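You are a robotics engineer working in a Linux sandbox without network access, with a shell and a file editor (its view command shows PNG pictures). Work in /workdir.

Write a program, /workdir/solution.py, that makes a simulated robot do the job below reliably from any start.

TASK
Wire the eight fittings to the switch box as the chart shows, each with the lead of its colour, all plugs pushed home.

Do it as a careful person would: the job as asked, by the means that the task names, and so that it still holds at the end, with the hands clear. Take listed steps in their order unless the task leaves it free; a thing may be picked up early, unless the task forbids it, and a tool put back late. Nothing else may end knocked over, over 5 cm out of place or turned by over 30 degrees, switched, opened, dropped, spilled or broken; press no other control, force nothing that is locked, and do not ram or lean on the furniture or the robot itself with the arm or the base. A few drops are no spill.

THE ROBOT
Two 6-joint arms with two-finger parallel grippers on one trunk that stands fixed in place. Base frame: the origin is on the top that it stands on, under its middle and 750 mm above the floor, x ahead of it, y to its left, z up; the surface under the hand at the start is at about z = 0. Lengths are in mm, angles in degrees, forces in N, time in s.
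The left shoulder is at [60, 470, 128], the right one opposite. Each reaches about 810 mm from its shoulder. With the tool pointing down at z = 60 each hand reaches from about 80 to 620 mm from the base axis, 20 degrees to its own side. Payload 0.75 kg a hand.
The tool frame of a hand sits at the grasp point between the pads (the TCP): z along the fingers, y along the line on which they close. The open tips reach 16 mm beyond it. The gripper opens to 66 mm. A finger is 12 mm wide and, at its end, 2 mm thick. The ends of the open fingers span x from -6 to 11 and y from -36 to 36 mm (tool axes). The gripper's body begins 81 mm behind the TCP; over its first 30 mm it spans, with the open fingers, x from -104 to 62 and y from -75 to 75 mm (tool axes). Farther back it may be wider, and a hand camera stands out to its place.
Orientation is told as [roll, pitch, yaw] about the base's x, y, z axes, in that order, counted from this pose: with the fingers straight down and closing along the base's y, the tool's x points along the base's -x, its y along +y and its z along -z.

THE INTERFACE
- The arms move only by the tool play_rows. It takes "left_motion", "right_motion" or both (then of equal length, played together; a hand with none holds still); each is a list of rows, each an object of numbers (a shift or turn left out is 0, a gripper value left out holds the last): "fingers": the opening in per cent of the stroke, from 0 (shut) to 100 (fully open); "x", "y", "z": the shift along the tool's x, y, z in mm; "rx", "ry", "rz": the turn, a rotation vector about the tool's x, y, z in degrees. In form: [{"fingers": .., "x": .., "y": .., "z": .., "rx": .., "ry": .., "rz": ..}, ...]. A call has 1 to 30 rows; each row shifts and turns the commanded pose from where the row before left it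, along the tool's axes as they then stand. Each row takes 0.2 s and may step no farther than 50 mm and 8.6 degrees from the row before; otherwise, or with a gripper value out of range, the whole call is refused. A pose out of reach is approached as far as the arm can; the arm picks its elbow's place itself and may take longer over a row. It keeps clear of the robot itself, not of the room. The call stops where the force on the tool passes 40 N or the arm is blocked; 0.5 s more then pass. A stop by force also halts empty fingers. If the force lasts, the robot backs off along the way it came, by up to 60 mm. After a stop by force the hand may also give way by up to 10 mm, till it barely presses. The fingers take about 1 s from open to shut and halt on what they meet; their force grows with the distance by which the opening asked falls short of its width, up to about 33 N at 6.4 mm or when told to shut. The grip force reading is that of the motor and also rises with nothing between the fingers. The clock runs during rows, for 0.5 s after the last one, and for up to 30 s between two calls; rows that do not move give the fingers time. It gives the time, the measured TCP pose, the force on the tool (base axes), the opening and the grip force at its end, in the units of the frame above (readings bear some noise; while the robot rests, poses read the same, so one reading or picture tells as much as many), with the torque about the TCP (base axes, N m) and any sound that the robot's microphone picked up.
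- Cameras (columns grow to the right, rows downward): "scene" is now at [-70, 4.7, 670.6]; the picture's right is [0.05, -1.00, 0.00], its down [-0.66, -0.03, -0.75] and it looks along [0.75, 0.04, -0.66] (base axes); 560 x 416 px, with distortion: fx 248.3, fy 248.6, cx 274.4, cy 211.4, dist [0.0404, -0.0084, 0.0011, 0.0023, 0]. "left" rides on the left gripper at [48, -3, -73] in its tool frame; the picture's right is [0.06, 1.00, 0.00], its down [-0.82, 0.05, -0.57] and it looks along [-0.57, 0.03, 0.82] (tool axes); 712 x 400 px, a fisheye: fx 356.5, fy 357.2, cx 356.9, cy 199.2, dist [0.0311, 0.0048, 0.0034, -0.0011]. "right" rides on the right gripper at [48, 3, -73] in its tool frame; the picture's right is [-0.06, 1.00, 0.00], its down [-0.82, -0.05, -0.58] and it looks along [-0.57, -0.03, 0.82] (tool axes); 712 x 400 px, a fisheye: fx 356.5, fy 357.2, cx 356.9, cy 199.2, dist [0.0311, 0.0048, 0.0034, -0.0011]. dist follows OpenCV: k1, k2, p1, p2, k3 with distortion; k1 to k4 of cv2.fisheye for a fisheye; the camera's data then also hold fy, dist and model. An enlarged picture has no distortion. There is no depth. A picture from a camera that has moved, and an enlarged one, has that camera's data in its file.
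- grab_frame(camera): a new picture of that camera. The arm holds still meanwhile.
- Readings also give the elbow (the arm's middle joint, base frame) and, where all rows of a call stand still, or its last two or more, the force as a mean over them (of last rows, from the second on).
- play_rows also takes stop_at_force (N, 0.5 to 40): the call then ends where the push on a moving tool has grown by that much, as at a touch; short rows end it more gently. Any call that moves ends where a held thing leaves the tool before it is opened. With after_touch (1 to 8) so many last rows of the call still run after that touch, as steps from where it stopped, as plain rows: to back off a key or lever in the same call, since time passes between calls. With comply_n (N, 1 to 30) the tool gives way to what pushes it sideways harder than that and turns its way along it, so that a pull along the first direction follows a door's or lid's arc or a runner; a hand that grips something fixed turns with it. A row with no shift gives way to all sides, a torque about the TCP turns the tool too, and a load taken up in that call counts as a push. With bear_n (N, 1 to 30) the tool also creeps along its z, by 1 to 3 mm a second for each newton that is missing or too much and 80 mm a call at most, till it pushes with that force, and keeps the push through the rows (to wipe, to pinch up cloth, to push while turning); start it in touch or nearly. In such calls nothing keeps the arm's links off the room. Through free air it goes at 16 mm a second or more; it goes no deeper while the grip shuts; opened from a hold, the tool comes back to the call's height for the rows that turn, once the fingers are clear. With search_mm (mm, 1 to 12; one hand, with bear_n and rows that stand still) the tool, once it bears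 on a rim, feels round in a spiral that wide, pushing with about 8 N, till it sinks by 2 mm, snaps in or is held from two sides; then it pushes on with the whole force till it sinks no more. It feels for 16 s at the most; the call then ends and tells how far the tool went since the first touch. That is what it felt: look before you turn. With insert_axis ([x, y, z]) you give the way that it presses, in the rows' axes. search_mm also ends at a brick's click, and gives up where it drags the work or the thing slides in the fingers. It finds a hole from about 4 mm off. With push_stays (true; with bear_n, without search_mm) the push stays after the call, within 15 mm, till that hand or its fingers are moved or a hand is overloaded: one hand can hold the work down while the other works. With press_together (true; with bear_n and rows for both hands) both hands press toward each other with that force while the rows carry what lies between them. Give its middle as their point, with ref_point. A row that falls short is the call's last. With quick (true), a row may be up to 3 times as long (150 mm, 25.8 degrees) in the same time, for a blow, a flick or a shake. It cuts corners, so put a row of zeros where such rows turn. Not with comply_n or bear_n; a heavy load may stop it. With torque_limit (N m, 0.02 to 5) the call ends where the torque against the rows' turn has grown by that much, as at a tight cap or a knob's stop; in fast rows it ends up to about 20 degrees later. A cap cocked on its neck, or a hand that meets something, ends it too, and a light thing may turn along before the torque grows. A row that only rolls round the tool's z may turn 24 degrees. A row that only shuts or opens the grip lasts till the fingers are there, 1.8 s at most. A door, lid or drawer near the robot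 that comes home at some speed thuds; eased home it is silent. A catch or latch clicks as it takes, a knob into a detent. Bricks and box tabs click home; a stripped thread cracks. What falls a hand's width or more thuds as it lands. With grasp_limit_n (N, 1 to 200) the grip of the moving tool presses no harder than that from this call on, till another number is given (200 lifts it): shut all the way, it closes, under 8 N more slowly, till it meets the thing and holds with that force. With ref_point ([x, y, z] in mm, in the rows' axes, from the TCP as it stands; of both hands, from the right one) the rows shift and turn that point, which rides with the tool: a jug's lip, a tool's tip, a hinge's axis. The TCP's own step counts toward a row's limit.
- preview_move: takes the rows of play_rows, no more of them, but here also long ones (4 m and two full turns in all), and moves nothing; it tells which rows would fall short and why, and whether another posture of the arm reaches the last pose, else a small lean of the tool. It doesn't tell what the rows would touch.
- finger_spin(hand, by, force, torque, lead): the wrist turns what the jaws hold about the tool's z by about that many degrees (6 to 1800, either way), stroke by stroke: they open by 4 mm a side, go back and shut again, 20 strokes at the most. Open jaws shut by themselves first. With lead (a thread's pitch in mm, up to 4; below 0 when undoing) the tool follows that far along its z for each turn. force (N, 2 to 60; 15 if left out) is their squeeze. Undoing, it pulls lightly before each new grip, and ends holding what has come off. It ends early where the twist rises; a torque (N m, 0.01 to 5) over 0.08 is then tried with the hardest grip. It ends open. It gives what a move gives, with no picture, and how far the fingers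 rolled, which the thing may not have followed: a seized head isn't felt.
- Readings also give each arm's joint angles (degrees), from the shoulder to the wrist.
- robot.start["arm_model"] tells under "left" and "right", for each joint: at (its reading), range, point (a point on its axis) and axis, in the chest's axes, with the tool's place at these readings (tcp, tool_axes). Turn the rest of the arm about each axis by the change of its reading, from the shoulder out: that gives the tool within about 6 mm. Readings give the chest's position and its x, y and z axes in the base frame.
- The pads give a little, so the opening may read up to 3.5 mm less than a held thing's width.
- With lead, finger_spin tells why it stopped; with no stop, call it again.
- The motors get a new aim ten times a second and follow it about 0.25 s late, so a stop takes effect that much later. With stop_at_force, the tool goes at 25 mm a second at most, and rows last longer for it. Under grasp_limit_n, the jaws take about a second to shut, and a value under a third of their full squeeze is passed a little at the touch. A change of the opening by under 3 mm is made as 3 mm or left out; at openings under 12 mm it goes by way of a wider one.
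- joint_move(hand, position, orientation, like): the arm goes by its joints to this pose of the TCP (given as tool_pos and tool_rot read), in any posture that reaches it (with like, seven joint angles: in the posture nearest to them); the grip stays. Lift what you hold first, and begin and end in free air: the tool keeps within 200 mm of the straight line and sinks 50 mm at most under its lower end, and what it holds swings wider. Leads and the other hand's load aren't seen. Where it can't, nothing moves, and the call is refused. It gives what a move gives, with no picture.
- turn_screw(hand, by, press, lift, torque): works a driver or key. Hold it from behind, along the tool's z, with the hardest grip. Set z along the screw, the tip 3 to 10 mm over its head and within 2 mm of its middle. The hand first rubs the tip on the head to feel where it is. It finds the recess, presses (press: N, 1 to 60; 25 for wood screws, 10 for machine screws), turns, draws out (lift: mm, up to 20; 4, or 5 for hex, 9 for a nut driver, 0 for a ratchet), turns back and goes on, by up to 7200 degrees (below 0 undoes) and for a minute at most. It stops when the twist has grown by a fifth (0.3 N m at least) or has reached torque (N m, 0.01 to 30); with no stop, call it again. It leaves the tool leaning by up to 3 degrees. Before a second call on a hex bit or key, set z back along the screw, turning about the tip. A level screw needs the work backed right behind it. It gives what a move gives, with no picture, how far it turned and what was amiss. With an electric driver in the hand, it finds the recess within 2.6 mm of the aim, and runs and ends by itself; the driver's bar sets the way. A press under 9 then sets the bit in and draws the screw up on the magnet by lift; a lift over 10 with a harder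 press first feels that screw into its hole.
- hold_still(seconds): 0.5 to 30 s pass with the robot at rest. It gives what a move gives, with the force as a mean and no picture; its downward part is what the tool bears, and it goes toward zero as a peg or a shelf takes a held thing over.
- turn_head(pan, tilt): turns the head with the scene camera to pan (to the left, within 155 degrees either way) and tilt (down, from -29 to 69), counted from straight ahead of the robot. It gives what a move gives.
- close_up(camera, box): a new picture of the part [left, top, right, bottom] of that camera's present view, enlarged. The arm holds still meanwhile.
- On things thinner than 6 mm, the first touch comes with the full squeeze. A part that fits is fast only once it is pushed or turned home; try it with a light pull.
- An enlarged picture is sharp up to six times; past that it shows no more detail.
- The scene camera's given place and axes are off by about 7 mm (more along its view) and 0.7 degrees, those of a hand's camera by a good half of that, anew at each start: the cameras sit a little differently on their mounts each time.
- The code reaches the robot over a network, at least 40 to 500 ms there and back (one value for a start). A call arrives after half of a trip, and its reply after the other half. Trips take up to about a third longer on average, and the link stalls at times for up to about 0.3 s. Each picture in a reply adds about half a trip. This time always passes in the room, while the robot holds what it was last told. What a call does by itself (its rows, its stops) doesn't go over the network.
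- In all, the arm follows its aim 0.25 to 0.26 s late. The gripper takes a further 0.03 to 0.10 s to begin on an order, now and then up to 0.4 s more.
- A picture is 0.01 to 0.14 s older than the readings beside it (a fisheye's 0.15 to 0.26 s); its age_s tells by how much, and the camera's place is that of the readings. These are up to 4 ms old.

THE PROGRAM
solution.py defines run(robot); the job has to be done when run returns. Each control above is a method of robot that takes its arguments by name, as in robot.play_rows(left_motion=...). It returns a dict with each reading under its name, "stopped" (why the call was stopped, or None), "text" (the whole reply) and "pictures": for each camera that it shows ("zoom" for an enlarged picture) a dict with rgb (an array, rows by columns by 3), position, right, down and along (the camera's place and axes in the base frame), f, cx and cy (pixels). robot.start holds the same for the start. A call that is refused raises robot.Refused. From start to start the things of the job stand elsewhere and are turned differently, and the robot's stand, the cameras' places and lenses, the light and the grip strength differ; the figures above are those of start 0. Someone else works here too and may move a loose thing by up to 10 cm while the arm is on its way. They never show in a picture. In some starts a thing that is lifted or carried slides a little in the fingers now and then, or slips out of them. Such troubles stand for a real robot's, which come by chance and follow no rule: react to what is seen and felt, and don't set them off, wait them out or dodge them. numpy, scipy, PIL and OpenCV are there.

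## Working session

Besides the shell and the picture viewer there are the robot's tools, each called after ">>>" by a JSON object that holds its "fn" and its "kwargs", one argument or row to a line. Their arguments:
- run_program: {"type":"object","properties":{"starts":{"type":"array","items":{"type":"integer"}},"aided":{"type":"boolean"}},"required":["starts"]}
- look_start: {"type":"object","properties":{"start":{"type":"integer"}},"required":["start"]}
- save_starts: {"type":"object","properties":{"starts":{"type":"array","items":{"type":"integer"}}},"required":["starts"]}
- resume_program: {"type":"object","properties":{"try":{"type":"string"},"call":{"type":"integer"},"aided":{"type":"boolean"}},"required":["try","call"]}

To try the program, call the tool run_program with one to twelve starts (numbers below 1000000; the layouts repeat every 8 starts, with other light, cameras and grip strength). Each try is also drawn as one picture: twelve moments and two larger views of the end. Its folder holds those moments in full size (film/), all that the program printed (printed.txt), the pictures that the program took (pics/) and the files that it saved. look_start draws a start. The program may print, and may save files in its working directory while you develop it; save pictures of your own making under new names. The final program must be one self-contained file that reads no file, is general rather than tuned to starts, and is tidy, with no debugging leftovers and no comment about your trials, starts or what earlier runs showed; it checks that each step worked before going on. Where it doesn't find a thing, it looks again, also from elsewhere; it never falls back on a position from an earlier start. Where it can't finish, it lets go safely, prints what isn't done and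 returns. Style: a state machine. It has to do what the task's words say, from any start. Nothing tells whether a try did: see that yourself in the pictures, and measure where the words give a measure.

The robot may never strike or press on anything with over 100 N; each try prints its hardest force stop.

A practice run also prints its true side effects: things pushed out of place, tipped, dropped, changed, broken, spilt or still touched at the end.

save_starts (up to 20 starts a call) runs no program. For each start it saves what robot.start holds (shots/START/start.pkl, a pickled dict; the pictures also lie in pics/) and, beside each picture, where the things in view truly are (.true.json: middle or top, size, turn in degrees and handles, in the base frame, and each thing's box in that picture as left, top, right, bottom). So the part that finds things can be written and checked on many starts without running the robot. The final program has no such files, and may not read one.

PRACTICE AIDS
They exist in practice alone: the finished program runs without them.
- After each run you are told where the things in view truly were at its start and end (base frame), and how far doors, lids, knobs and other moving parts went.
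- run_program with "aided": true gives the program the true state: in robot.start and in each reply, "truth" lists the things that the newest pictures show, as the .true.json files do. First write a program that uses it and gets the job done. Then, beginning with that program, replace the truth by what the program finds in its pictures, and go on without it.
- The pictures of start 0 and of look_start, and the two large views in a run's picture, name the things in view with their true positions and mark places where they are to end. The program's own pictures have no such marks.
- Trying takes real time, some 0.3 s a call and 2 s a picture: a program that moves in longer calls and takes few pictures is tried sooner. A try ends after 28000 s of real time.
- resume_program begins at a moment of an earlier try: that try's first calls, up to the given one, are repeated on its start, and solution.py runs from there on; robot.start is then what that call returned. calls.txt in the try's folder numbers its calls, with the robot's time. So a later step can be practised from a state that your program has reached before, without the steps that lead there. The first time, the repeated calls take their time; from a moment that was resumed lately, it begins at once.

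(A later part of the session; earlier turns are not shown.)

View /workdir/tmp/m.png

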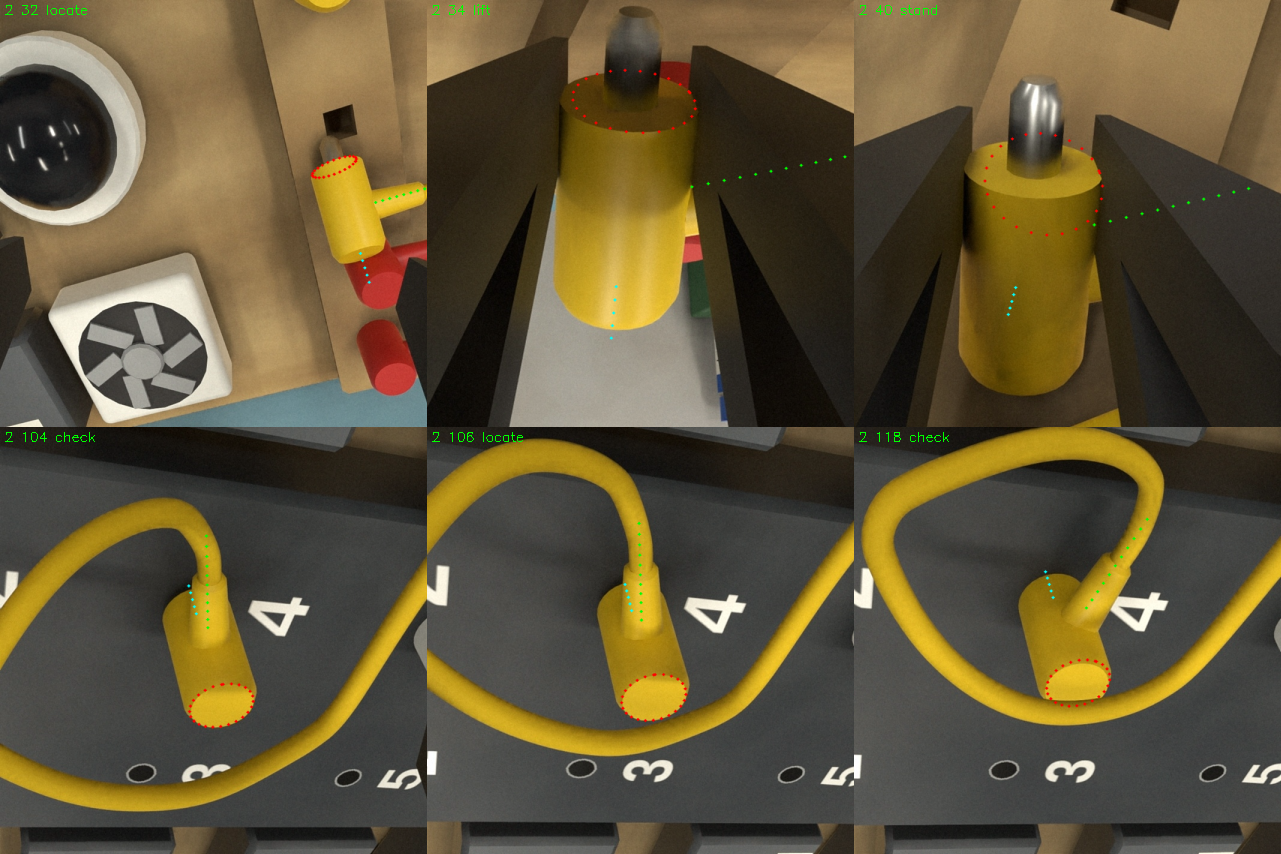

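```bash
cd /workdir; sed -n 334,373p runs/027_start207/log.txt | cut -c1-200; echo ......; sed -n 674,1010p runs/027_start207/log.txt | grep -v -E "marks|^plan|sightings" | cut -c1-190
```

```text
locate t 515.9 BROWN (-1, 3) -> BILGE PUMP right
    [75] marks 11 corr [-0.3  0.   0.1 -0.1  0.   0. ]
    [75] plug 0.91 [ -18.  -235.    24.6] [-0.2 -0.2] standing lean 0 boot -90 col 0.10 
grasp t 519.7
    way right 4.4 [  0. -35. 160.] h 15
    trim t 523.9 [ -19.  -237.7   71. ] [  0.2 -35.3  69.9] F [1.1, 0.3, 0.7] w 28.1 1.0
    trim t 525.9 [ -18.2 -236.7   46.9] [  0.1 -35.3  70.3] F [0.9, 0.4, 1.0] w 28.1 0.5
    grip t 527.6 [ -18.  -236.9   46.3] [ -0.3 -35.3  70.4] F [0.4, 1.3, 2.1] w 12.6 12.6
lift t 527.6
    [76] marks 0 corr [0. 0. 0. 0. 0. 0.]
    [76] plug 0.86 [ -18.1 -236.4   40.4] [0.5 0.1] held lean 0 boot -92 off [ 0.5  0.5 -0.2] [-0.5 -0.2 -1.6] hold [-0.3  0.1 14. ] 35
carry t 529.8
    [77] marks 12 corr [ 0.1  0.1 -0.4 -0.1 -0.   0.1]
    [77] plug 0.88 [  99.6 -102.    79.4] [-0.1  0.2] held lean 0 boot -82 off [ 0.1  0.  -0.1] [ 0.1 -0.1 -0.3] hold [-0.3  0.1 14.1] 35
    end BILGE PUMP boot -82 lean 0 want -66 spare 23
enter t 534.8
    [78] marks 7 corr [ 0.1 -0.  -0.   0.   0.  -0. ]
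    [78] plug 0.86 [ 96.2 -99.8  48.2] [0.  0.2] held lean 0 boot -82 off [0. 0. 0.] [ 0.1 -0.   0.2] hold [-0.3  0.1 14.1] 35
    sink 42.5 [ 94.4 -99.6  44.5] F [-1.0, -1.6, -1.1]
    trim t 549.8 [  96.4 -102.    76.7] [ -1.5 -35.1  81.1] F [-1.2, 0.4, -1.0] w 12.4 1.5
    sink 32.5 [  97.2 -100.7   37.7] F [-0.4, 0.1, 0.8]
    land [ 0.2 -0.7  1.2]
    press t 555.3 [  96.4 -101.5   64. ] [ -0.8 -34.9  80.7] F [3.0, 2.0, 9.7] w 12.4 1.0 cmd 9 tip [  96.8 -100.3   32.5]
    [79] marks 6 corr [-0.1  0.1 -0.1 -0.  -0.   0. ]
    [79] plug 0.87 [  96.7 -100.    41.9] [-0.5  0.4] held lean 1 boot -82 off [-0.  0.  0.] [ 0.3  0.2 -0.3] hold [-0.4  0.2 14.1] 35
seat t 555.3
    press t 559.4 [  96.1 -101.3   62.9] [ -0.8 -35.1  80.7] F [0.5, 0.3, 13.7] w 12.4 1.0 cmd 16 tip [ 96.5 -99.9  31.5]
    press t 562.4 [  96.  -101.1   62.1] [ -0.5 -35.3  80.4] F [2.3, 1.2, 16.6] w 12.4 1.0 cmd 20 tip [ 96.4 -99.6  30.7]
    !! 565.4 None ['heard: snap']
    press t 565.4 [  96.1 -101.4   57.8] [ -0.2 -35.2  80. ] F [2.4, 1.7, 17.0] w 12.4 1.0 cmd 24 tip [  96.4 -100.    26.4]
    [80] marks 6 corr [ 0.  -0.  -0.1 -0.   0.   0. ]
    [80] plug 0.83 [ 96.5 -99.6  37.9] [-0.4  0.4] held lean 1 boot -82 off [0.  0.  0.2] [ 0.2 -0.1 -0.1] hold [-0.4  0.2 13.9] 35
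release t 567.0
    grip t 569.9 [  96.4 -100.6   60.1] [ -0.4 -35.   80.3] F [-1.5, -0.5, -0.1] w 26.4 26.4
check t 572.3
    [81] marks 13 corr [-0.2 -0.1 -0.2  0.   0.1 -0.1]
    [81] plug 0.81 [ 96.7 -99.   37.8] [-0.4  3.1] standing lean 3 boot 76 col 0.15 
plan t 574.4
    way right 1.7 [  0. -25. 170.] h 15
    way left none
......
locate t 1024.8 BROWN BILGE PUMP -> BILGE PUMP right
    [144] plug 0.88 [ 96.6 -99.4  38.1] [-0.2  4.2] standing lean 4 boot -82 col 0.15 
    [145] plug 0.87 [ 96.6 -99.4  38.2] [-0.1  4.1] standing lean 4 boot -81 col 0.09 
grasp t 1034.8
    way right 5.0 [  0. -35. 150.] h 15
    trim t 1039.8 [ 94.8 -97.7  87.7] [ -2.2 -31.3  69.9] F [-0.3, 0.4, 0.6] w 27.5 1.5
    trim t 1043.5 [ 95.  -99.   55.9] [ -2.2 -30.7  70. ] F [-2.5, -1.1, 0.1] w 27.7 0.9
    grip t 1045.1 [ 96.1 -99.1  56.5] [ -2.4 -31.1  70.1] F [-2.0, -0.3, 0.3] w 12.8 12.8
lift t 1045.1
    !! 1048.0 None ['heard: pop']
    press t 1048.0 [101.4 -93.8  85.7] [ -4.  -33.2  70.7] F [-1.0, -0.1, -1.2] w 12.6 1.0 cmd -8 tip [102.8 -94.   58. ]
    [146] plug 0.85 [105.1 -93.6  76.3] [-3.7  1.6] held lean 4 boot -87 off [ 0.  -0.   0.3] [ 1.   0.9 -4.7] hold [-0.8  0.5 10.1] 34
carry t 1051.0
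    [147] plug 0.89 [ -18.  -232.7  103.9] [-0.3 -0.2] held lean 0 boot -168 off [ 0.2 -0.  -0.2] [ 0.1 -0.1 -1.4] hold [-0.9  0.6 10.3] 34
    end (-1, 3) boot -166 lean 0 want -66 spare 182
stand t 1056.7
    [148] plug 0.89 [ -18.1 -235.    40. ] [-0.1 -0. ] held lean 0 boot -166 off [ 0.  0. -0.] [ 0.   0.  -0.4] hold [-1.   0.5 10.3] 34
    trim t 1068.5 [ -17.4 -234.3   58.2] [  0.5 -33.9  -9.9] F [-0.3, -0.6, 0.3] w 12.6 0.2
    sink 20.0 [ -18.5 -235.5   18.3] F [-0.9, -1.2, 0.9]
    land [-1.  -0.5 -5.7]
    [149] plug 0.86 [ -15.9 -234.2   26.2] [0.4 0.3] held lean 0 boot -166 off [-1.7 -0.4  2.2] [ 0.2 -0.4  0.2] hold [-1.1  0.6 10.2] 34
release t 1073.6
    grip t 1076.3 [ -16.5 -235.3   42.7] [ -0.6 -33.2  -9.1] F [-4.5, -2.5, 7.1] w 25.0 25.0
    way right 4.4 [  0. -30. 150.] h 15
    way left none
locate t 1078.7 BROWN (-1, 3) -> BILGE PUMP right
    [150] plug 0.30 [ -18.3 -234.    29.5] [ 9.5 38.1] standing lean 43 boot 46 col 0.17 
    [151] plug 0.26 [ -17.5 -235.2   34.4] [ 2.9 45. ] standing lean 52 boot 19 col 0.11 
    [152] plug 0.19 [ -17.7 -233.2   35. ] [ 6.4 28.9] standing lean 31 boot 27 col 0.26 
    [154] plug 0.22 [ -23.6 -223.2   54. ] [12.4 51.6] loose lean 68 boot 175 col 0.40 
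search t 1105.2 BROWN None -> BILGE PUMP right
    [157] plug 0.81 [  13.3 -253.1   31.4] [ 28.7 -37.6] loose lean 124 boot 31 col 0.20 
    way right none
    way left none
grasp t 1134.4
    way right none
  TROUBLE the brown plug for BILGE PUMP cannot be taken as it lies
recover t 1134.4
    grip t 1144.8 [   9.8 -265.9  113.5] [ 0.1 -0.  20.1] F [-0.2, -0.1, -0.1] w 27.5 27.5
    way right 1.6 [  0. -20. 160.] h 15
locate t 1150.8 BROWN 3 -> 3 right
    [159] plug 0.97 [-30.8 -26.1  36.4] [-0.4  0.1] standing lean 0 boot -81 col 0.19 
grasp t 1153.6
    way right 1.7 [  0. -25. 170.] h 15
    trim t 1160.4 [-31.5 -26.7  83.8] [  0.9 -25.8  88.1] F [-0.6, 0.7, 0.5] w 27.5 0.6
    trim t 1162.5 [-30.1 -27.2  61.3] [ -0.8 -25.3  89.4] F [0.1, 1.3, 0.9] w 27.5 1.1
    grip t 1164.1 [-30.8 -28.3  58.5] [ -0.6 -24.9  89.5] F [-0.8, -2.4, 2.1] w 12.6 12.6
lift t 1164.1
    !! 1167.1 None ['heard: pop']
    press t 1167.1 [-25.9 -22.3  85.1] [ -2.4 -26.6  90.2] F [2.7, 2.2, -1.1] w 12.6 1.0 cmd -8 tip [-24.8 -19.1  53.5]
    [160] plug 0.85 [-24.2 -18.4  59.8] [-2.5 -2.5] held lean 4 boot -78 off [-0.3  0.2 -5.8] [0.4 0.7 2.4] hold [ 1.8 -0.4 19.9] 24
tow t 1170.2
    [161] plug 0.84 [   0.9 -315.1  238.8] [-2.4 -5.2] held lean 6 boot -77 off [-0.8  0.  -0.1] [0.4 2.5 1.6] hold [ 1.8 -0.3 20.1] 22
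carry t 1207.5
    [162] plug 0.84 [-28.2 -25.9  81.5] [-0.3 -0.1] held lean 0 boot -82 off [0.1 0.1 0. ] [ 0.1  0.1 -1.6] hold [ 1.7 -0.3 20.1] 22
    end 3 boot -80 lean 0 want -79 spare 28
enter t 1213.9
    [163] plug 0.87 [-30.7 -25.2  51.2] [0.1 0. ] held lean 0 boot -80 off [-0. -0.  0.] [ 0.   0.1 -0. ] hold [ 1.7 -0.3 20. ] 21
    trim t 1226.8 [-29.1 -26.2  78.2] [ -0.3 -21.5  87.4] F [-0.1, 0.4, 0.6] w 12.6 1.1
    sink 32.5 [-30.7 -25.1  35.3] F [-2.3, -2.7, 4.8]
    land [-0.7  0.9 -1.2]
    press t 1232.3 [-30.9 -26.7  69.3] [  0.1 -21.2  87.1] F [2.1, 2.3, 9.6] w 12.6 1.0 cmd 9 tip [-30.9 -25.3  31.6]
    [164] plug 0.90 [-30.4 -25.6  41.2] [0.4 1.1] held lean 1 boot -81 off [ 0.1 -0.1  0. ] [-0.5 -0.8 -0.6] hold [ 1.8 -0.3 20. ] 22
seat t 1232.3
    !! 1236.5 None ['heard: snap']
    press t 1236.5 [-30.3 -27.5  64.3] [  0.  -21.2  87. ] F [1.8, 0.9, 15.4] w 12.6 1.0 cmd 16 tip [-30.5 -26.3  26.7]
    [165] plug 0.86 [-30.4 -26.   36.2] [-0.2  0.3] held lean 0 boot -81 off [-0.2  0.2  0.3] [0.7 0.8 0.1] hold [ 1.7 -0.3 19.8] 21
release t 1237.9
    grip t 1240.9 [-30.1 -26.9  62.3] [ -0.3 -21.3  86.9] F [3.5, 3.4, 0.2] w 25.7 25.7
check t 1243.3
    [166] plug 0.98 [-30.4 -25.9  36.3] [-0.4  0.4] standing lean 1 boot -82 col 0.19 
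    way right 5.0 [  0. -30. 150.] h 15
    way left none
locate t 1245.1 BROWN None -> BILGE PUMP right
    [168] plug 0.06 [  13.7 -353.9   10.5] [ 0.9 53.8] loose lean 70 boot 37 col 0.25 
search t 1253.7 BROWN None -> BILGE PUMP right
    [171] plug 0.87 [ -43.5 -359.3   19.6] [-45.3 -21.3] loose lean 61 boot 108 col 0.30 
    way right 13.8 [  0.  50. -30.] h 17
    way left none
grasp t 1285.6
    way right 13.8 [  0.  50. -30.] h 17
    trim t 1296.4 [ -70.  -349.2   53.9] [-39.1  -0.8  52.6] F [-0.2, -0.4, 1.4] w 27.5 0.8
    trim t 1301.4 [ -59.5 -359.4   35.2] [-39.8  -0.3  52.4] F [-0.4, -0.8, 0.9] w 27.5 1.2
    grip t 1303.0 [ -59.4 -359.5   35.2] [-39.8  -0.4  52.3] F [-0.4, 0.4, -0.7] w 12.6 12.6
lift t 1303.0
    [172] plug 0.79 [ -42.  -358.4   34.8] [-46.  -22.4] held lean 63 boot 109 off [-0.5 -0.7 -1.3] [-2.5 -1.1 -0.9] hold [ 2.1 -1.2 19.1] 53
carry t 1305.1
    [173] plug 0.87 [ -52.7 -236.8  103.9] [-8.3  6.9] held lean 11 boot -16 off [ 0.1  0.1 -0.1] [ 0.3 -0.5 -2.6] hold [ 2.1 -1.  19.2] 53
    end (-1, 2) boot -14 lean 10 want -66 spare 94
stand t 1312.3
    [174] plug 0.89 [ -53.4 -233.8   40.2] [-7.2  6.7] held lean 10 boot -14 off [-0. -0.  0.] [-0.   0.1 -0. ] hold [ 2.1 -1.  19.2] 53
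    trim t 1321.4 [ -47.3 -237.6   61.8] [  0.4  42.8 -40.1] F [-1.4, -0.7, 0.4] w 12.6 0.3
    sink 20.0 [ -52.6 -235.1   18.1] F [-0.5, -0.5, 1.7]
    land [-0.1 -0.1 -5.9]
    [175] plug 0.88 [ -51.7 -233.7   25.1] [-6.3  6.8] held lean 9 boot -14 off [0.5 1.5 1.1] [-5.1 -7.8 -0.4] hold [ 2.2 -1.  19.4] 53
release t 1326.6
    grip t 1329.4 [ -43.5 -240.1   46.6] [ -0.5  43.1 -40.7] F [-2.2, -0.7, 0.6] w 26.5 26.5
    way right 4.4 [  0. -30. 150.] h 15
    way left none
locate t 1331.7 BROWN (-1, 2) -> BILGE PUMP right
    [176] plug 0.17 [ -52.6 -235.8   26.2] [ -8.  -31.8] standing lean 35 boot -113 col 0.33 
    [177] plug 0.16 [ -52.8 -234.8   21.8] [-15.3 -24.3] standing lean 30 boot -115 col 0.27 
    [178] plug 0.13 [ -52.4 -236.    28.2] [ -7.2 -32.8] standing lean 36 boot -114 col 0.22 
    [180] plug 0.36 [ -18.2 -242.6   14.1] [43.6  0.9] loose lean 130 boot -34 col 0.14 
    [181] plug 0.26 [ -78.2 -257.6   12.5] [41.8 -2.2] loose lean 47 boot -96 col 0.17 
search t 1370.6 BROWN None -> BILGE PUMP right
    [184] plug 0.35 [ -33.5 -173.9   46.6] [-55.6   8.2] loose lean 101 boot -152 col 0.51 GREY
    [186] plug 0.39 [   6.2 -156.    26.1] [-56. -10.] loose lean 83 boot -61 col 0.45 GREY
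    [187] plug 0.38 [ -31.5 -165.6   34.7] [-39.9 -22. ] loose lean 53 boot -35 col 0.53 GREY
    [190] plug 0.68 [ -62.7 -255.7   25.1] [-12.7 -53.1] loose lean 108 boot -10 col 0.13 
    [191] plug 0.64 [ -62.7 -256.6   27.6] [-13.6 -53.3] loose lean 106 boot -12 col 0.15 
    way right 46.9 [  0.  80. 105.] h 23
    way left none
grasp t 1474.9
    way right 46.9 [  0.  80. 105.] h 23
    trim t 1488.4 [ -72.2 -278.9   55.6] [ -5.7 -26.2  76.8] F [0.4, 0.6, 0.6] w 28.1 1.1
    trim t 1490.4 [ -69.9 -278.    33.2] [ -5.6 -26.3  76.9] F [0.3, 0.1, 1.2] w 28.1 0.9
    grip t 1492.2 [ -69.8 -278.1   32.4] [ -5.6 -26.5  76.6] F [-0.2, 0.7, 2.7] w 12.6 12.6
lift t 1492.2
    [192] plug 0.81 [ -61.7 -253.9   39.7] [-13.3 -54. ] held lean 104 boot -12 off [ 0.5 -4.1 -0.6] [-2.2 -0.6  0.2] hold [-1.6  6.3 22.9] 78
carry t 1494.3
    [193] plug 0.83 [  16.4 -233.5  103.5] [-14.4  25. ] held lean 30 boot -163 off [-0.2 -0.2 -0.1] [-0.1  0.7  1. ] hold [-1.6  6.4 23. ] 78
    end (-1, 4) boot -164 lean 30 want -66 spare 81
stand t 1502.6
    [194] plug 0.82 [  15.8 -232.1   37.7] [-13.6  25.2] held lean 30 boot -164 off [-0.   0.1  0. ] [ 0.  -0.   0.3] hold [-1.5  6.4 23. ] 78
    trim t 1516.2 [  15.9 -232.7   63.4] [ -0.2  48.2 -63.2] F [-1.4, -0.7, -0.4] w 12.6 1.2
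    sink 20.0 [  17.  -234.8   23.2] F [1.1, -1.3, 1.8]
    land [-0.5  0.2 -0.8]
    [195] plug 0.45 [  17.6 -232.9   34.1] [-4.9  9.5] held lean 11 boot -166 off [-0.6 -2.  10.1] [10.4  2.4  0.2] hold [ 0.4 -1.1 20.6] 59
    [196] plug 0.42 [  19.9 -233.    26.3] [-2.3 -5.3] held lean 6 boot -174 off [-2.8 -1.4  2.3] [-4.9  3.2 -7.6] hold [ 2.8 -7.4 27.4] 45
  TROUBLE the brown plug for BILGE PUMP is not seen in the hand
recover t 1522.6
    grip t 1529.3 [  22.8 -243.4   56.2] [ -0.6  48.5 -63.8] F [0.5, 0.0, 0.8] w 27.5 27.5
    way right 4.4 [  0. -30. 150.] h 15
    way left none
locate t 1538.4 BROWN None -> BILGE PUMP right
    [199] plug 0.82 [  10.7 -226.3   31.8] [-40.4  27. ] loose lean 58 boot -129 col 0.16 
    way right 20.7 [  0.  30. 165.] h 18
    way left none
grasp t 1544.9
    way right 20.7 [  0.  30. 165.] h 18
    trim t 1563.6 [  -6.  -190.7   76.8] [-55.5  -4.3  19.8] F [-1.2, 4.7, 2.0] w 27.5 1.8
    trim t 1573.9 [ -12.8 -203.6   80.6] [-58.4  -5.1  19.4] F [-2.2, 11.9, 0.7] w 27.5 14.1
    grip t 1575.7 [ -12.5 -204.2   81.5] [-58.6  -5.3  19.3] F [-2.8, 12.7, 1.9] w 0.0 0.0
  TROUBLE the fingers did not close on the brown plug for BILGE PUMP
recover t 1575.7
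    grip t 1578.9 [ -12.9 -203.9   81.5] [-58.8  -5.2  19.3] F [-0.5, 12.1, 6.9] w 28.1 28.1
    way right 20.7 [  0.  30. 165.] h 18
    way left none
locate t 1586.0 BROWN None -> BILGE PUMP right
    [202] plug 0.86 [   8.4 -224.    31.3] [-43.3  24.7] loose lean 60 boot -122 col 0.16 
    way right 24.8 [  0. -40. -30.] h 15
    way left none
grasp t 1592.5
    way right 24.8 [  0. -40. -30.] h 15
    trim t 1610.2 [  -9.7 -194.7   63.8] [  47.     3.9 -170.3] F [-3.3, -1.7, 0.6] w 28.1 1.0
    !! 1617.1 None ['heard: pop']
    trim t 1620.3 [  -6.2 -217.8   60. ] [  48.3    4.5 -170.5] F [-1.8, -1.3, 4.7] w 27.5 5.3
    grip t 1622.1 [  -6.3 -217.1   58. ] [  47.8    4.2 -170.4] F [-1.5, -2.4, 2.5] w 0.0 0.0
  TROUBLE the fingers did not close on the brown plug for BILGE PUMP
recover t 1622.1
    grip t 1625.4 [  -6.3 -214.4   58.3] [  47.8    4.6 -169.7] F [1.2, 2.7, 5.9] w 27.7 27.7
    way right 24.8 [  0. -40. -30.] h 15
    way left none
locate t 1629.7 BROWN None -> BILGE PUMP right
  TROUBLE the right arm cannot reach that far
recover t 1629.7
    grip t 1633.5 [ -12.4 -226.4  151.2] [ 38.9  10.4 169.3] F [2.3, 1.6, -0.7] w 28.1 28.1
    way right 24.8 [  0. -40. -30.] h 15
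    way left none
locate t 1636.8 BROWN None -> BILGE PUMP right
    [206] plug 0.82 [   5.1 -216.9   31.1] [-48.5  20.1] loose lean 66 boot -114 col 0.15 
    way right 33.2 [ 0. 60. 60.] h 21
    way left none
grasp t 1645.2
    way right 33.2 [ 0. 60. 60.] h 21
    trim t 1658.3 [ -19.4 -223.6   65.3] [ 29.8  -1.9 -38.6] F [0.1, 0.3, 1.7] w 28.1 0.7
    trim t 1661.9 [ -12.1 -214.4   50.4] [ 30.3  -1.5 -38.6] F [-0.8, -1.4, 1.0] w 28.1 0.7
    grip t 1663.7 [ -11.8 -212.6   50.5] [ 30.6  -1.8 -38.6] F [-0.4, -0.6, -0.5] w 0.0 0.0
  TROUBLE the fingers did not close on the brown plug for BILGE PUMP
recover t 1663.7
    grip t 1666.8 [ -12.7 -212.8   50.2] [ 30.4  -1.6 -38.7] F [-0.5, 0.4, 0.1] w 28.1 28.1
    way right 33.2 [ 0. 60. 60.] h 21
    way left none
locate t 1674.5 BROWN None -> BILGE PUMP right
    [209] plug 0.80 [  -0.  -207.8   20.6] [-47.   11.5] loose lean 58 boot -94 col 0.18 
    way right 17.6 [   0.  -40. -150.] h 17
    way left none
grasp t 1682.2
    way right 17.6 [   0.  -40. -150.] h 17
    trim t 1695.3 [ -27.3 -215.7   55.1] [-34.7   8.  134.8] F [1.0, 0.4, 1.4] w 28.1 1.2
    !! 1698.8 stopped in row 4 (right hand): the force on the tool passed its limit at 41 N (the readings are from after the stop); the commanded pose is now the measured one ['stopped in ro
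    trim t 1698.8 [ -21.2 -210.6   47.9] [-35.4   6.5 133.1] F [-5.8, -3.2, 5.7] w 28.2 4.9
    grip t 1700.5 [ -21.4 -210.6   48.1] [-35.4   6.4 133. ] F [-0.6, 0.1, 0.0] w 0.0 0.0
  TROUBLE the fingers did not close on the brown plug for BILGE PUMP
recover t 1700.5
    grip t 1703.7 [ -19.3 -211.1   49.1] [-35.9   6.8 132.9] F [1.3, 0.7, 0.9] w 27.9 27.9
    way right 17.6 [   0.  -40. -150.] h 17
    way left none
locate t 1709.6 BROWN None -> BILGE PUMP right
    [212] plug 0.84 [   0.7 -205.4   19.8] [-48.1   6.8] loose lean 58 boot -89 col 0.13 
    way right 33.0 [ 0. 40. 45.] h 21
    way left none
grasp t 1716.2
    way right 33.0 [ 0. 40. 45.] h 21
    trim t 1728.6 [ -20.3 -215.7   60.5] [ 24.8 -13.5 -30.3] F [0.7, -1.2, 0.7] w 28.1 1.2
    trim t 1738.6 [ -14.3 -211.8   48.4] [ 27.9  -7.9 -36.9] F [-17.3, -21.7, 20.1] w 30.4 5.7
    !! 1739.7 stopped in row 1 (right hand): the force on the tool passed its limit at 46 N (the readings are from after the stop); the commanded pose is now the measured one ['stopped in ro
    grip t 1739.7 [ -14.6 -213.8   46.3] [ 27.8  -7.1 -37.7] F [1.5, 2.3, 1.9] w 25.7 25.7
  TROUBLE the fingers did not close on the brown plug for BILGE PUMP
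recover t 1739.7
    grip t 1742.3 [ -14.7 -213.5   46.9] [ 27.8  -7.7 -37.3] F [1.8, 2.0, 0.6] w 28.7 28.7
    way right 33.0 [ 0. 40. 45.] h 21
    way left none
locate t 1750.5 BROWN None -> BILGE PUMP right
    [215] plug 0.42 [  -2.5 -193.9   32.6] [-34.4 -41.3] loose lean 110 boot -11 col 0.26 
    [216] plug 0.75 [   5.7 -202.2   20.6] [-50.2   9.3] loose lean 63 boot -92 col 0.10 
    way right 16.2 [ 0. 50. 30.] h 17
    way left none
grasp t 1770.2
    way right 16.2 [ 0. 50. 30.] h 17
    trim t 1789.4 [ -18.1 -218.2   56.2] [ 36.4  -4.2 -36.4] F [-1.3, -0.4, 1.3] w 28.1 1.5
    trim t 1799.2 [ -10.1 -203.2   38.1] [ 33.5  -9.9 -28.6] F [0.2, 4.6, 3.2] w 27.0 2.6
    grip t 1801.0 [  -8.8 -204.5   39.6] [ 33.5 -10.  -28.8] F [2.0, 4.4, 2.1] w 2.4 2.4
  TROUBLE the fingers did not close on the brown plug for BILGE PUMP
recover t 1801.0
    grip t 1804.2 [  -9.5 -204.5   39.6] [ 33.6  -9.7 -29.2] F [0.8, 2.5, 3.3] w 27.9 27.9
    way right 16.2 [ 0. 50. 30.] h 17
    way left none
locate t 1812.1 BROWN None -> BILGE PUMP right
    [219] plug 0.45 [  -9.  -191.    27.5] [-26.6 -45.7] loose lean 113 boot -52 col 0.30 
    [220] plug 0.43 [ -16.7 -200.4    0.2] [-3.1 -5.5] loose lean 6 boot -45 col 0.16 
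search t 1831.0 BROWN None -> BILGE PUMP right
```

```bash
cd /workdir; sed -n 105,135p runs/027_start202/log.txt | grep -v -E "^plan" | cut -c1-190; echo ...; sed -n 380,462p runs/027_start202/log.txt | grep -v -E "^plan" | cut -c1-190
```

```text
    way left 1.3 [   0.  -20. -170.] h 15
    way right none
locate t 153.7 YELLOW (1, 5) -> BLOWER left
    [28] marks 10 corr [ 0.3 -0.   0.1 -0.  -0.   0.1]
    [28] plug 0.97 [ 52.5 235.   24.7] [-0.1  0. ] standing lean 0 boot 90 col 0.02 
grasp t 157.0
    way left 1.3 [   0.  -20. -170.] h 15
    trim t 160.1 [ 51.7 235.7  73.6] [  0.1 -19.8 -80.8] F [-0.3, -0.2, 0.8] w 27.6 1.3
    trim t 166.2 [ 53.5 234.4  46.5] [ -0.6 -19.9 -79.8] F [0.6, -0.6, 0.3] w 27.6 1.0
    grip t 167.8 [ 52.6 234.6  46.3] [ -0.9 -19.8 -79.8] F [-1.1, 0.4, 1.3] w 12.6 12.6
lift t 167.8
    [29] marks 0 corr [0. 0. 0. 0. 0. 0.]
    [29] plug 0.87 [ 53.1 234.6  42.8] [1.4 0.6] held lean 2 boot 90 off [ 0.   0.1 -0.3] [1.9 0.4 0.1] hold [-0.3  0.5 13.8] 20
carry t 169.7
    !! 172.2 stopped in row 6 (left hand): the held thing left the tool; the commanded pose is now the measured one ['stopped in row 6 (left hand): the held thing left the tool; the commande
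  TROUBLE the left hand was stopped on its way
recover t 172.2
    grip t 174.9 [ 65.  196.3 100.6] [ -0.3 -19.7 -84.7] F [-0.7, -0.6, 0.3] w 28.0 28.0
    [30] marks 24 corr [-0.1 -0.2  0.1 -0.  -0.  -0. ]
    way left 1.4 [   0.  -20. -165.] h 15
    way right none
locate t 179.5 YELLOW None -> BLOWER left
    [31] marks 14 corr [-0.3 -0.   0.2 -0.   0.  -0. ]
    [32] marks 6 corr [ 0.2  0.2  0.1  0.  -0.   0. ]
    [32] plug 0.65 [ 80.2 232.1  46.1] [-47.1  -3.2] loose lean 125 boot 82 col 0.18 
    [33] marks 15 corr [ 0.1  0.1 -0.4  0.   0.   0. ]
    [33] plug 0.64 [ 80.2 232.   46. ] [-46.8  -2.9] loose lean 125 boot 84 col 0.27 
    way left 47.6 [   0.   80. -120.] h 23
    way right none
...
    trim t 635.9 [ 26.  383.9  35.2] [41.5  0.1 77.7] F [3.5, -0.1, -0.5] w 27.6 0.4
    grip t 637.4 [ 25.6 384.1  34.9] [41.5  0.1 77.6] F [4.0, -1.0, -0.7] w 12.6 12.6
lift t 637.4
    [98] marks 0 corr [0. 0. 0. 0. 0. 0.]
    [98] plug 0.78 [  8.9 372.5  34.7] [33.4 36.8] held lean 60 boot -48 off [-1.  -0.1 -1.7] [ 0.3  1.  -1.3] hold [ 2.6 -0.8 18.3] 49
carry t 639.4
    [99] marks 11 corr [ 0.  -0.3 -0.2 -0.   0.1  0.1]
    [99] plug 0.88 [-29.9  26.6 102.5] [ 0.5 -1. ] held lean 1 boot 76 off [ 0.1  0.1 -0.2] [ 0.3 -0.5 -5.6] hold [ 2.8 -0.6 18.4] 49
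    end 4 boot 81 lean 0 want 79 spare 80
enter t 649.4
    [100] marks 7 corr [-0.4  0.1  0.6  0.  -0.  -0.1]
    [100] plug 0.86 [-30.7  24.7  57.6] [-0.2  0.4] held lean 0 boot 80 off [ 0.2 -0.1  0.1] [-0.1  0.2 -0.7] hold [ 2.5 -0.4 18.4] 49
    sink 42.5 [-33.   25.6  36.9] F [-2.2, 0.7, 0.7]
    sink 42.5 [-30.6  25.6  40.3] F [2.9, -1.0, -0.9]
    trim t 664.9 [-26.7  30.9  75.3] [   0.6  -49.  -122.3] F [1.8, -1.7, 0.0] w 12.6 0.3
    sink 32.5 [-30.5  24.9  34.4] F [-0.4, 0.5, 4.5]
    land [-0.5 -1.1 -2.1]
    press t 670.1 [-26.8  31.1  66.5] [  -0.9  -49.9 -120.4] F [0.9, 0.5, 13.2] w 12.6 1.0 cmd 9 tip [-30.3  25.3  31.6]
    [101] marks 5 corr [ 0.1  0.3 -0.3  0.   0.1  0. ]
    [101] plug 0.86 [-29.8  25.9  40.8] [ 0.6 -0.4] held lean 1 boot 80 off [ 0.3 -0.1  0.1] [-0.7 -0.8 -1. ] hold [ 2.5 -0.5 18.3] 50
seat t 670.1
    !! 673.5 None ['heard: snap']
    press t 673.5 [-26.7  31.6  61.7] [  -1.4  -50.3 -119.5] F [0.2, 1.6, 18.5] w 12.6 1.0 cmd 16 tip [-30.1  26.   26.9]
    [102] marks 5 corr [ 0.  -0.  -0.2 -0.   0.   0. ]
    [102] plug 0.83 [-29.8  26.   36.4] [ 1.2 -0.3] held lean 1 boot 81 off [0. 0. 0.] [-0.   0.  -0.1] hold [ 2.5 -0.5 18.2] 50
release t 674.6
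    grip t 676.8 [-26.5  32.5  61.7] [  -1.8  -50.  -119.4] F [-2.6, 1.7, -0.2] w 24.4 24.4
    [103] marks 22 corr [ 0.1 -0.1  0.1 -0.  -0.1 -0. ]
check t 686.9
    [104] marks 15 corr [-0.2 -0.1  0.2 -0.  -0.  -0. ]
    [104] plug 0.91 [-30.1  25.8  39.3] [ 1.3 -3.2] standing lean 4 boot 107 col 0.22 
    [105] marks 15 corr [ 0.  -0.  -0.1  0.   0.   0.1]
    [105] plug 0.85 [-30.5  26.4  39.7] [ 1.  -3.5] standing lean 4 boot 108 col 0.11 
    way left 4.8 [  0. -40. 180.] h 15
    way right 4.3 [  0. -30. -30.] h 15
locate t 693.2 YELLOW 4 -> 4 left
    [106] marks 14 corr [ 0.  -0.  -0.3  0.  -0.  -0.1]
    [106] plug 0.92 [-30.   26.2  38.9] [ 0.6 -0.4] standing lean 1 boot 106 col 0.16 
    [107] marks 16 corr [-0.1 -0.1  0.2 -0.   0.   0.1]
    [107] plug 0.84 [-30.   26.2  39. ] [ 0.3 -0.1] standing lean 0 boot 106 col 0.04 
grasp t 701.9
    way left 4.4 [  0. -40. 180.] h 15
    trim t 709.5 [-30.6  29.4  82.6] [ -1.4 -39.1 -73.4] F [0.9, -1.3, -0.5] w 28.0 0.9
    trim t 714.0 [-31.6  28.5  63.1] [  1.1 -39.7 -74.9] F [0.0, 0.4, 1.5] w 28.0 0.8
    grip t 715.4 [-31.5  28.   63.5] [  1. -40. -75.] F [0.5, 0.9, 2.3] w 12.6 12.6
lift t 715.4
    press t 718.4 [-31.5  27.6  65.3] [  0.8 -39.4 -74.7] F [-0.2, 0.1, -9.6] w 12.6 1.0 cmd -8 tip [-30.2  26.2  31.3]
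    !! 721.1 None ['heard: pop']
    press t 721.1 [-24.3  22.8  92.3] [  2.7 -41.7 -75.3] F [1.0, 0.0, -2.1] w 12.6 1.0 cmd -14 tip [-21.9  20.3  58.4]
    [108] marks 10 corr [ 0.1  0.2 -0.1  0.  -0.1 -0. ]
    [108] plug 0.72 [-22.9  20.6  67.3] [-2.5  2.5] held lean 4 boot 105 off [-0.1  0.3 -0.6] [-0.6  1.7 -1. ] hold [-0.8  0.4 17.4] 38
    [109] plug 0.69 [-22.8  20.6  67.3] [-2.6  2.5] held lean 4 boot 106 off [-0.1  0.3 -0.6] [-0.6  1.7 -0.7] hold [-0.8  0.5 17.4] 38
carry t 723.7
    [110] marks 12 corr [ 0.2 -0.1 -0.  -0.  -0.  -0. ]
    [110] plug 0.73 [-28.6  27.  103.9] [-0.1 -0.1] held lean 0 boot 81 off [-0.1  0.  -0. ] [0.1 0.1 2.5] hold [-0.7  0.5 17.4] 38
    [111] plug 0.68 [-28.6  27.  103.9] [-0.1  0.1] held lean 0 boot 79 off [-0.1  0.  -0. ] [0.  0.3 0.1] hold [-0.8  0.4 17.4] 38
    end 4 boot 78 lean 0 want 79 spare 113
enter t 727.6
    [112] marks 9 corr [-0.1  0.  -0.2  0.   0.  -0.1]
    [112] plug 0.74 [-31.4  25.9  52.2] [ 0.  -0.4] held lean 0 boot 73 off [-0. -0. -0.] [-0.1  0.  -5.3] hold [-0.8  0.4 17.4] 38
    [113] plug 0.72 [-31.4  25.9  52.2] [ 0.1 -0.3] held lean 0 boot 77 off [-0.1 -0.  -0. ] [-0.   0.1 -0.5] hold [-0.7  0.5 17.4] 38
    trim t 736.1 [-29.5  27.   76.8] [   1.2  -38.1 -104.5] F [-1.7, 0.2, -0.1] w 12.6 0.1
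    sink 32.5 [-29.8  26.1  34.8] F [-1.9, 0.3, 3.5]
    land [ 0.2  0.1 -1.7]
    press t 741.2 [-30.2  27.   65.9] [   0.2  -37.9 -103.6] F [-0.5, 0.0, 10.0] w 12.6 1.0 cmd 9 tip [-30.2  25.7  31.2]
    [114] marks 8 corr [ 0.3  0.2  0.3 -0.  -0.1  0. ]
    [114] plug 0.73 [-29.9  25.7  41.1] [0.5 0.1] held lean 1 boot 75 off [-0.1  0.1  0.1] [0.3 0.7 2.3] hold [-0.9  0.4 17.3] 38
    [115] plug 0.71 [-29.9  25.6  41.1] [0.5 0.2] held lean 1 boot 71 off [-0.2  0.1  0. ] [ 0.2  0.8 -2. ] hold [-0.8  0.4 17.3] 38
seat t 741.2
    !! 745.8 None ['heard: snap']
    press t 745.8 [-29.6  27.3  61.5] [   0.2  -37.9 -103.4] F [0.7, -0.7, 15.8] w 12.6 1.0 cmd 16 tip [-29.8  25.8  26.9]
    [116] marks 7 corr [-0.4  0.  -0.3  0.   0.1  0. ]
    [116] plug 0.74 [-30.   25.8  36.3] [0.2 0.2] held lean 0 boot 76 off [-0.1 -0.1  0.1] [-0.3  0.2  0.5] hold [-0.8  0.5 17.2] 37
release t 746.9
    grip t 749.2 [-29.5  27.   62. ] [   0.4  -37.9 -103.6] F [0.1, -0.4, 0.1] w 25.6 25.6
    [117] marks 23 corr [ 0.1 -0.   0.3 -0.1 -0.   0.1]
check t 754.4
    [118] marks 17 corr [-0.1 -0.2 -0.2  0.   0.1  0. ]
    [118] plug 0.62 [-29.1  26.6  34.5] [ 0.3 -5.3] standing lean 5 boot 77 col 0.17 
    [119] marks 15 corr [-0.3  0.4  0.1  0.1  0.  -0.1]
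    [119] plug 0.62 [-29.9  26.7  35.8] [ 0.9 -1.2] standing lean 1 boot 75 col 0.33 
```

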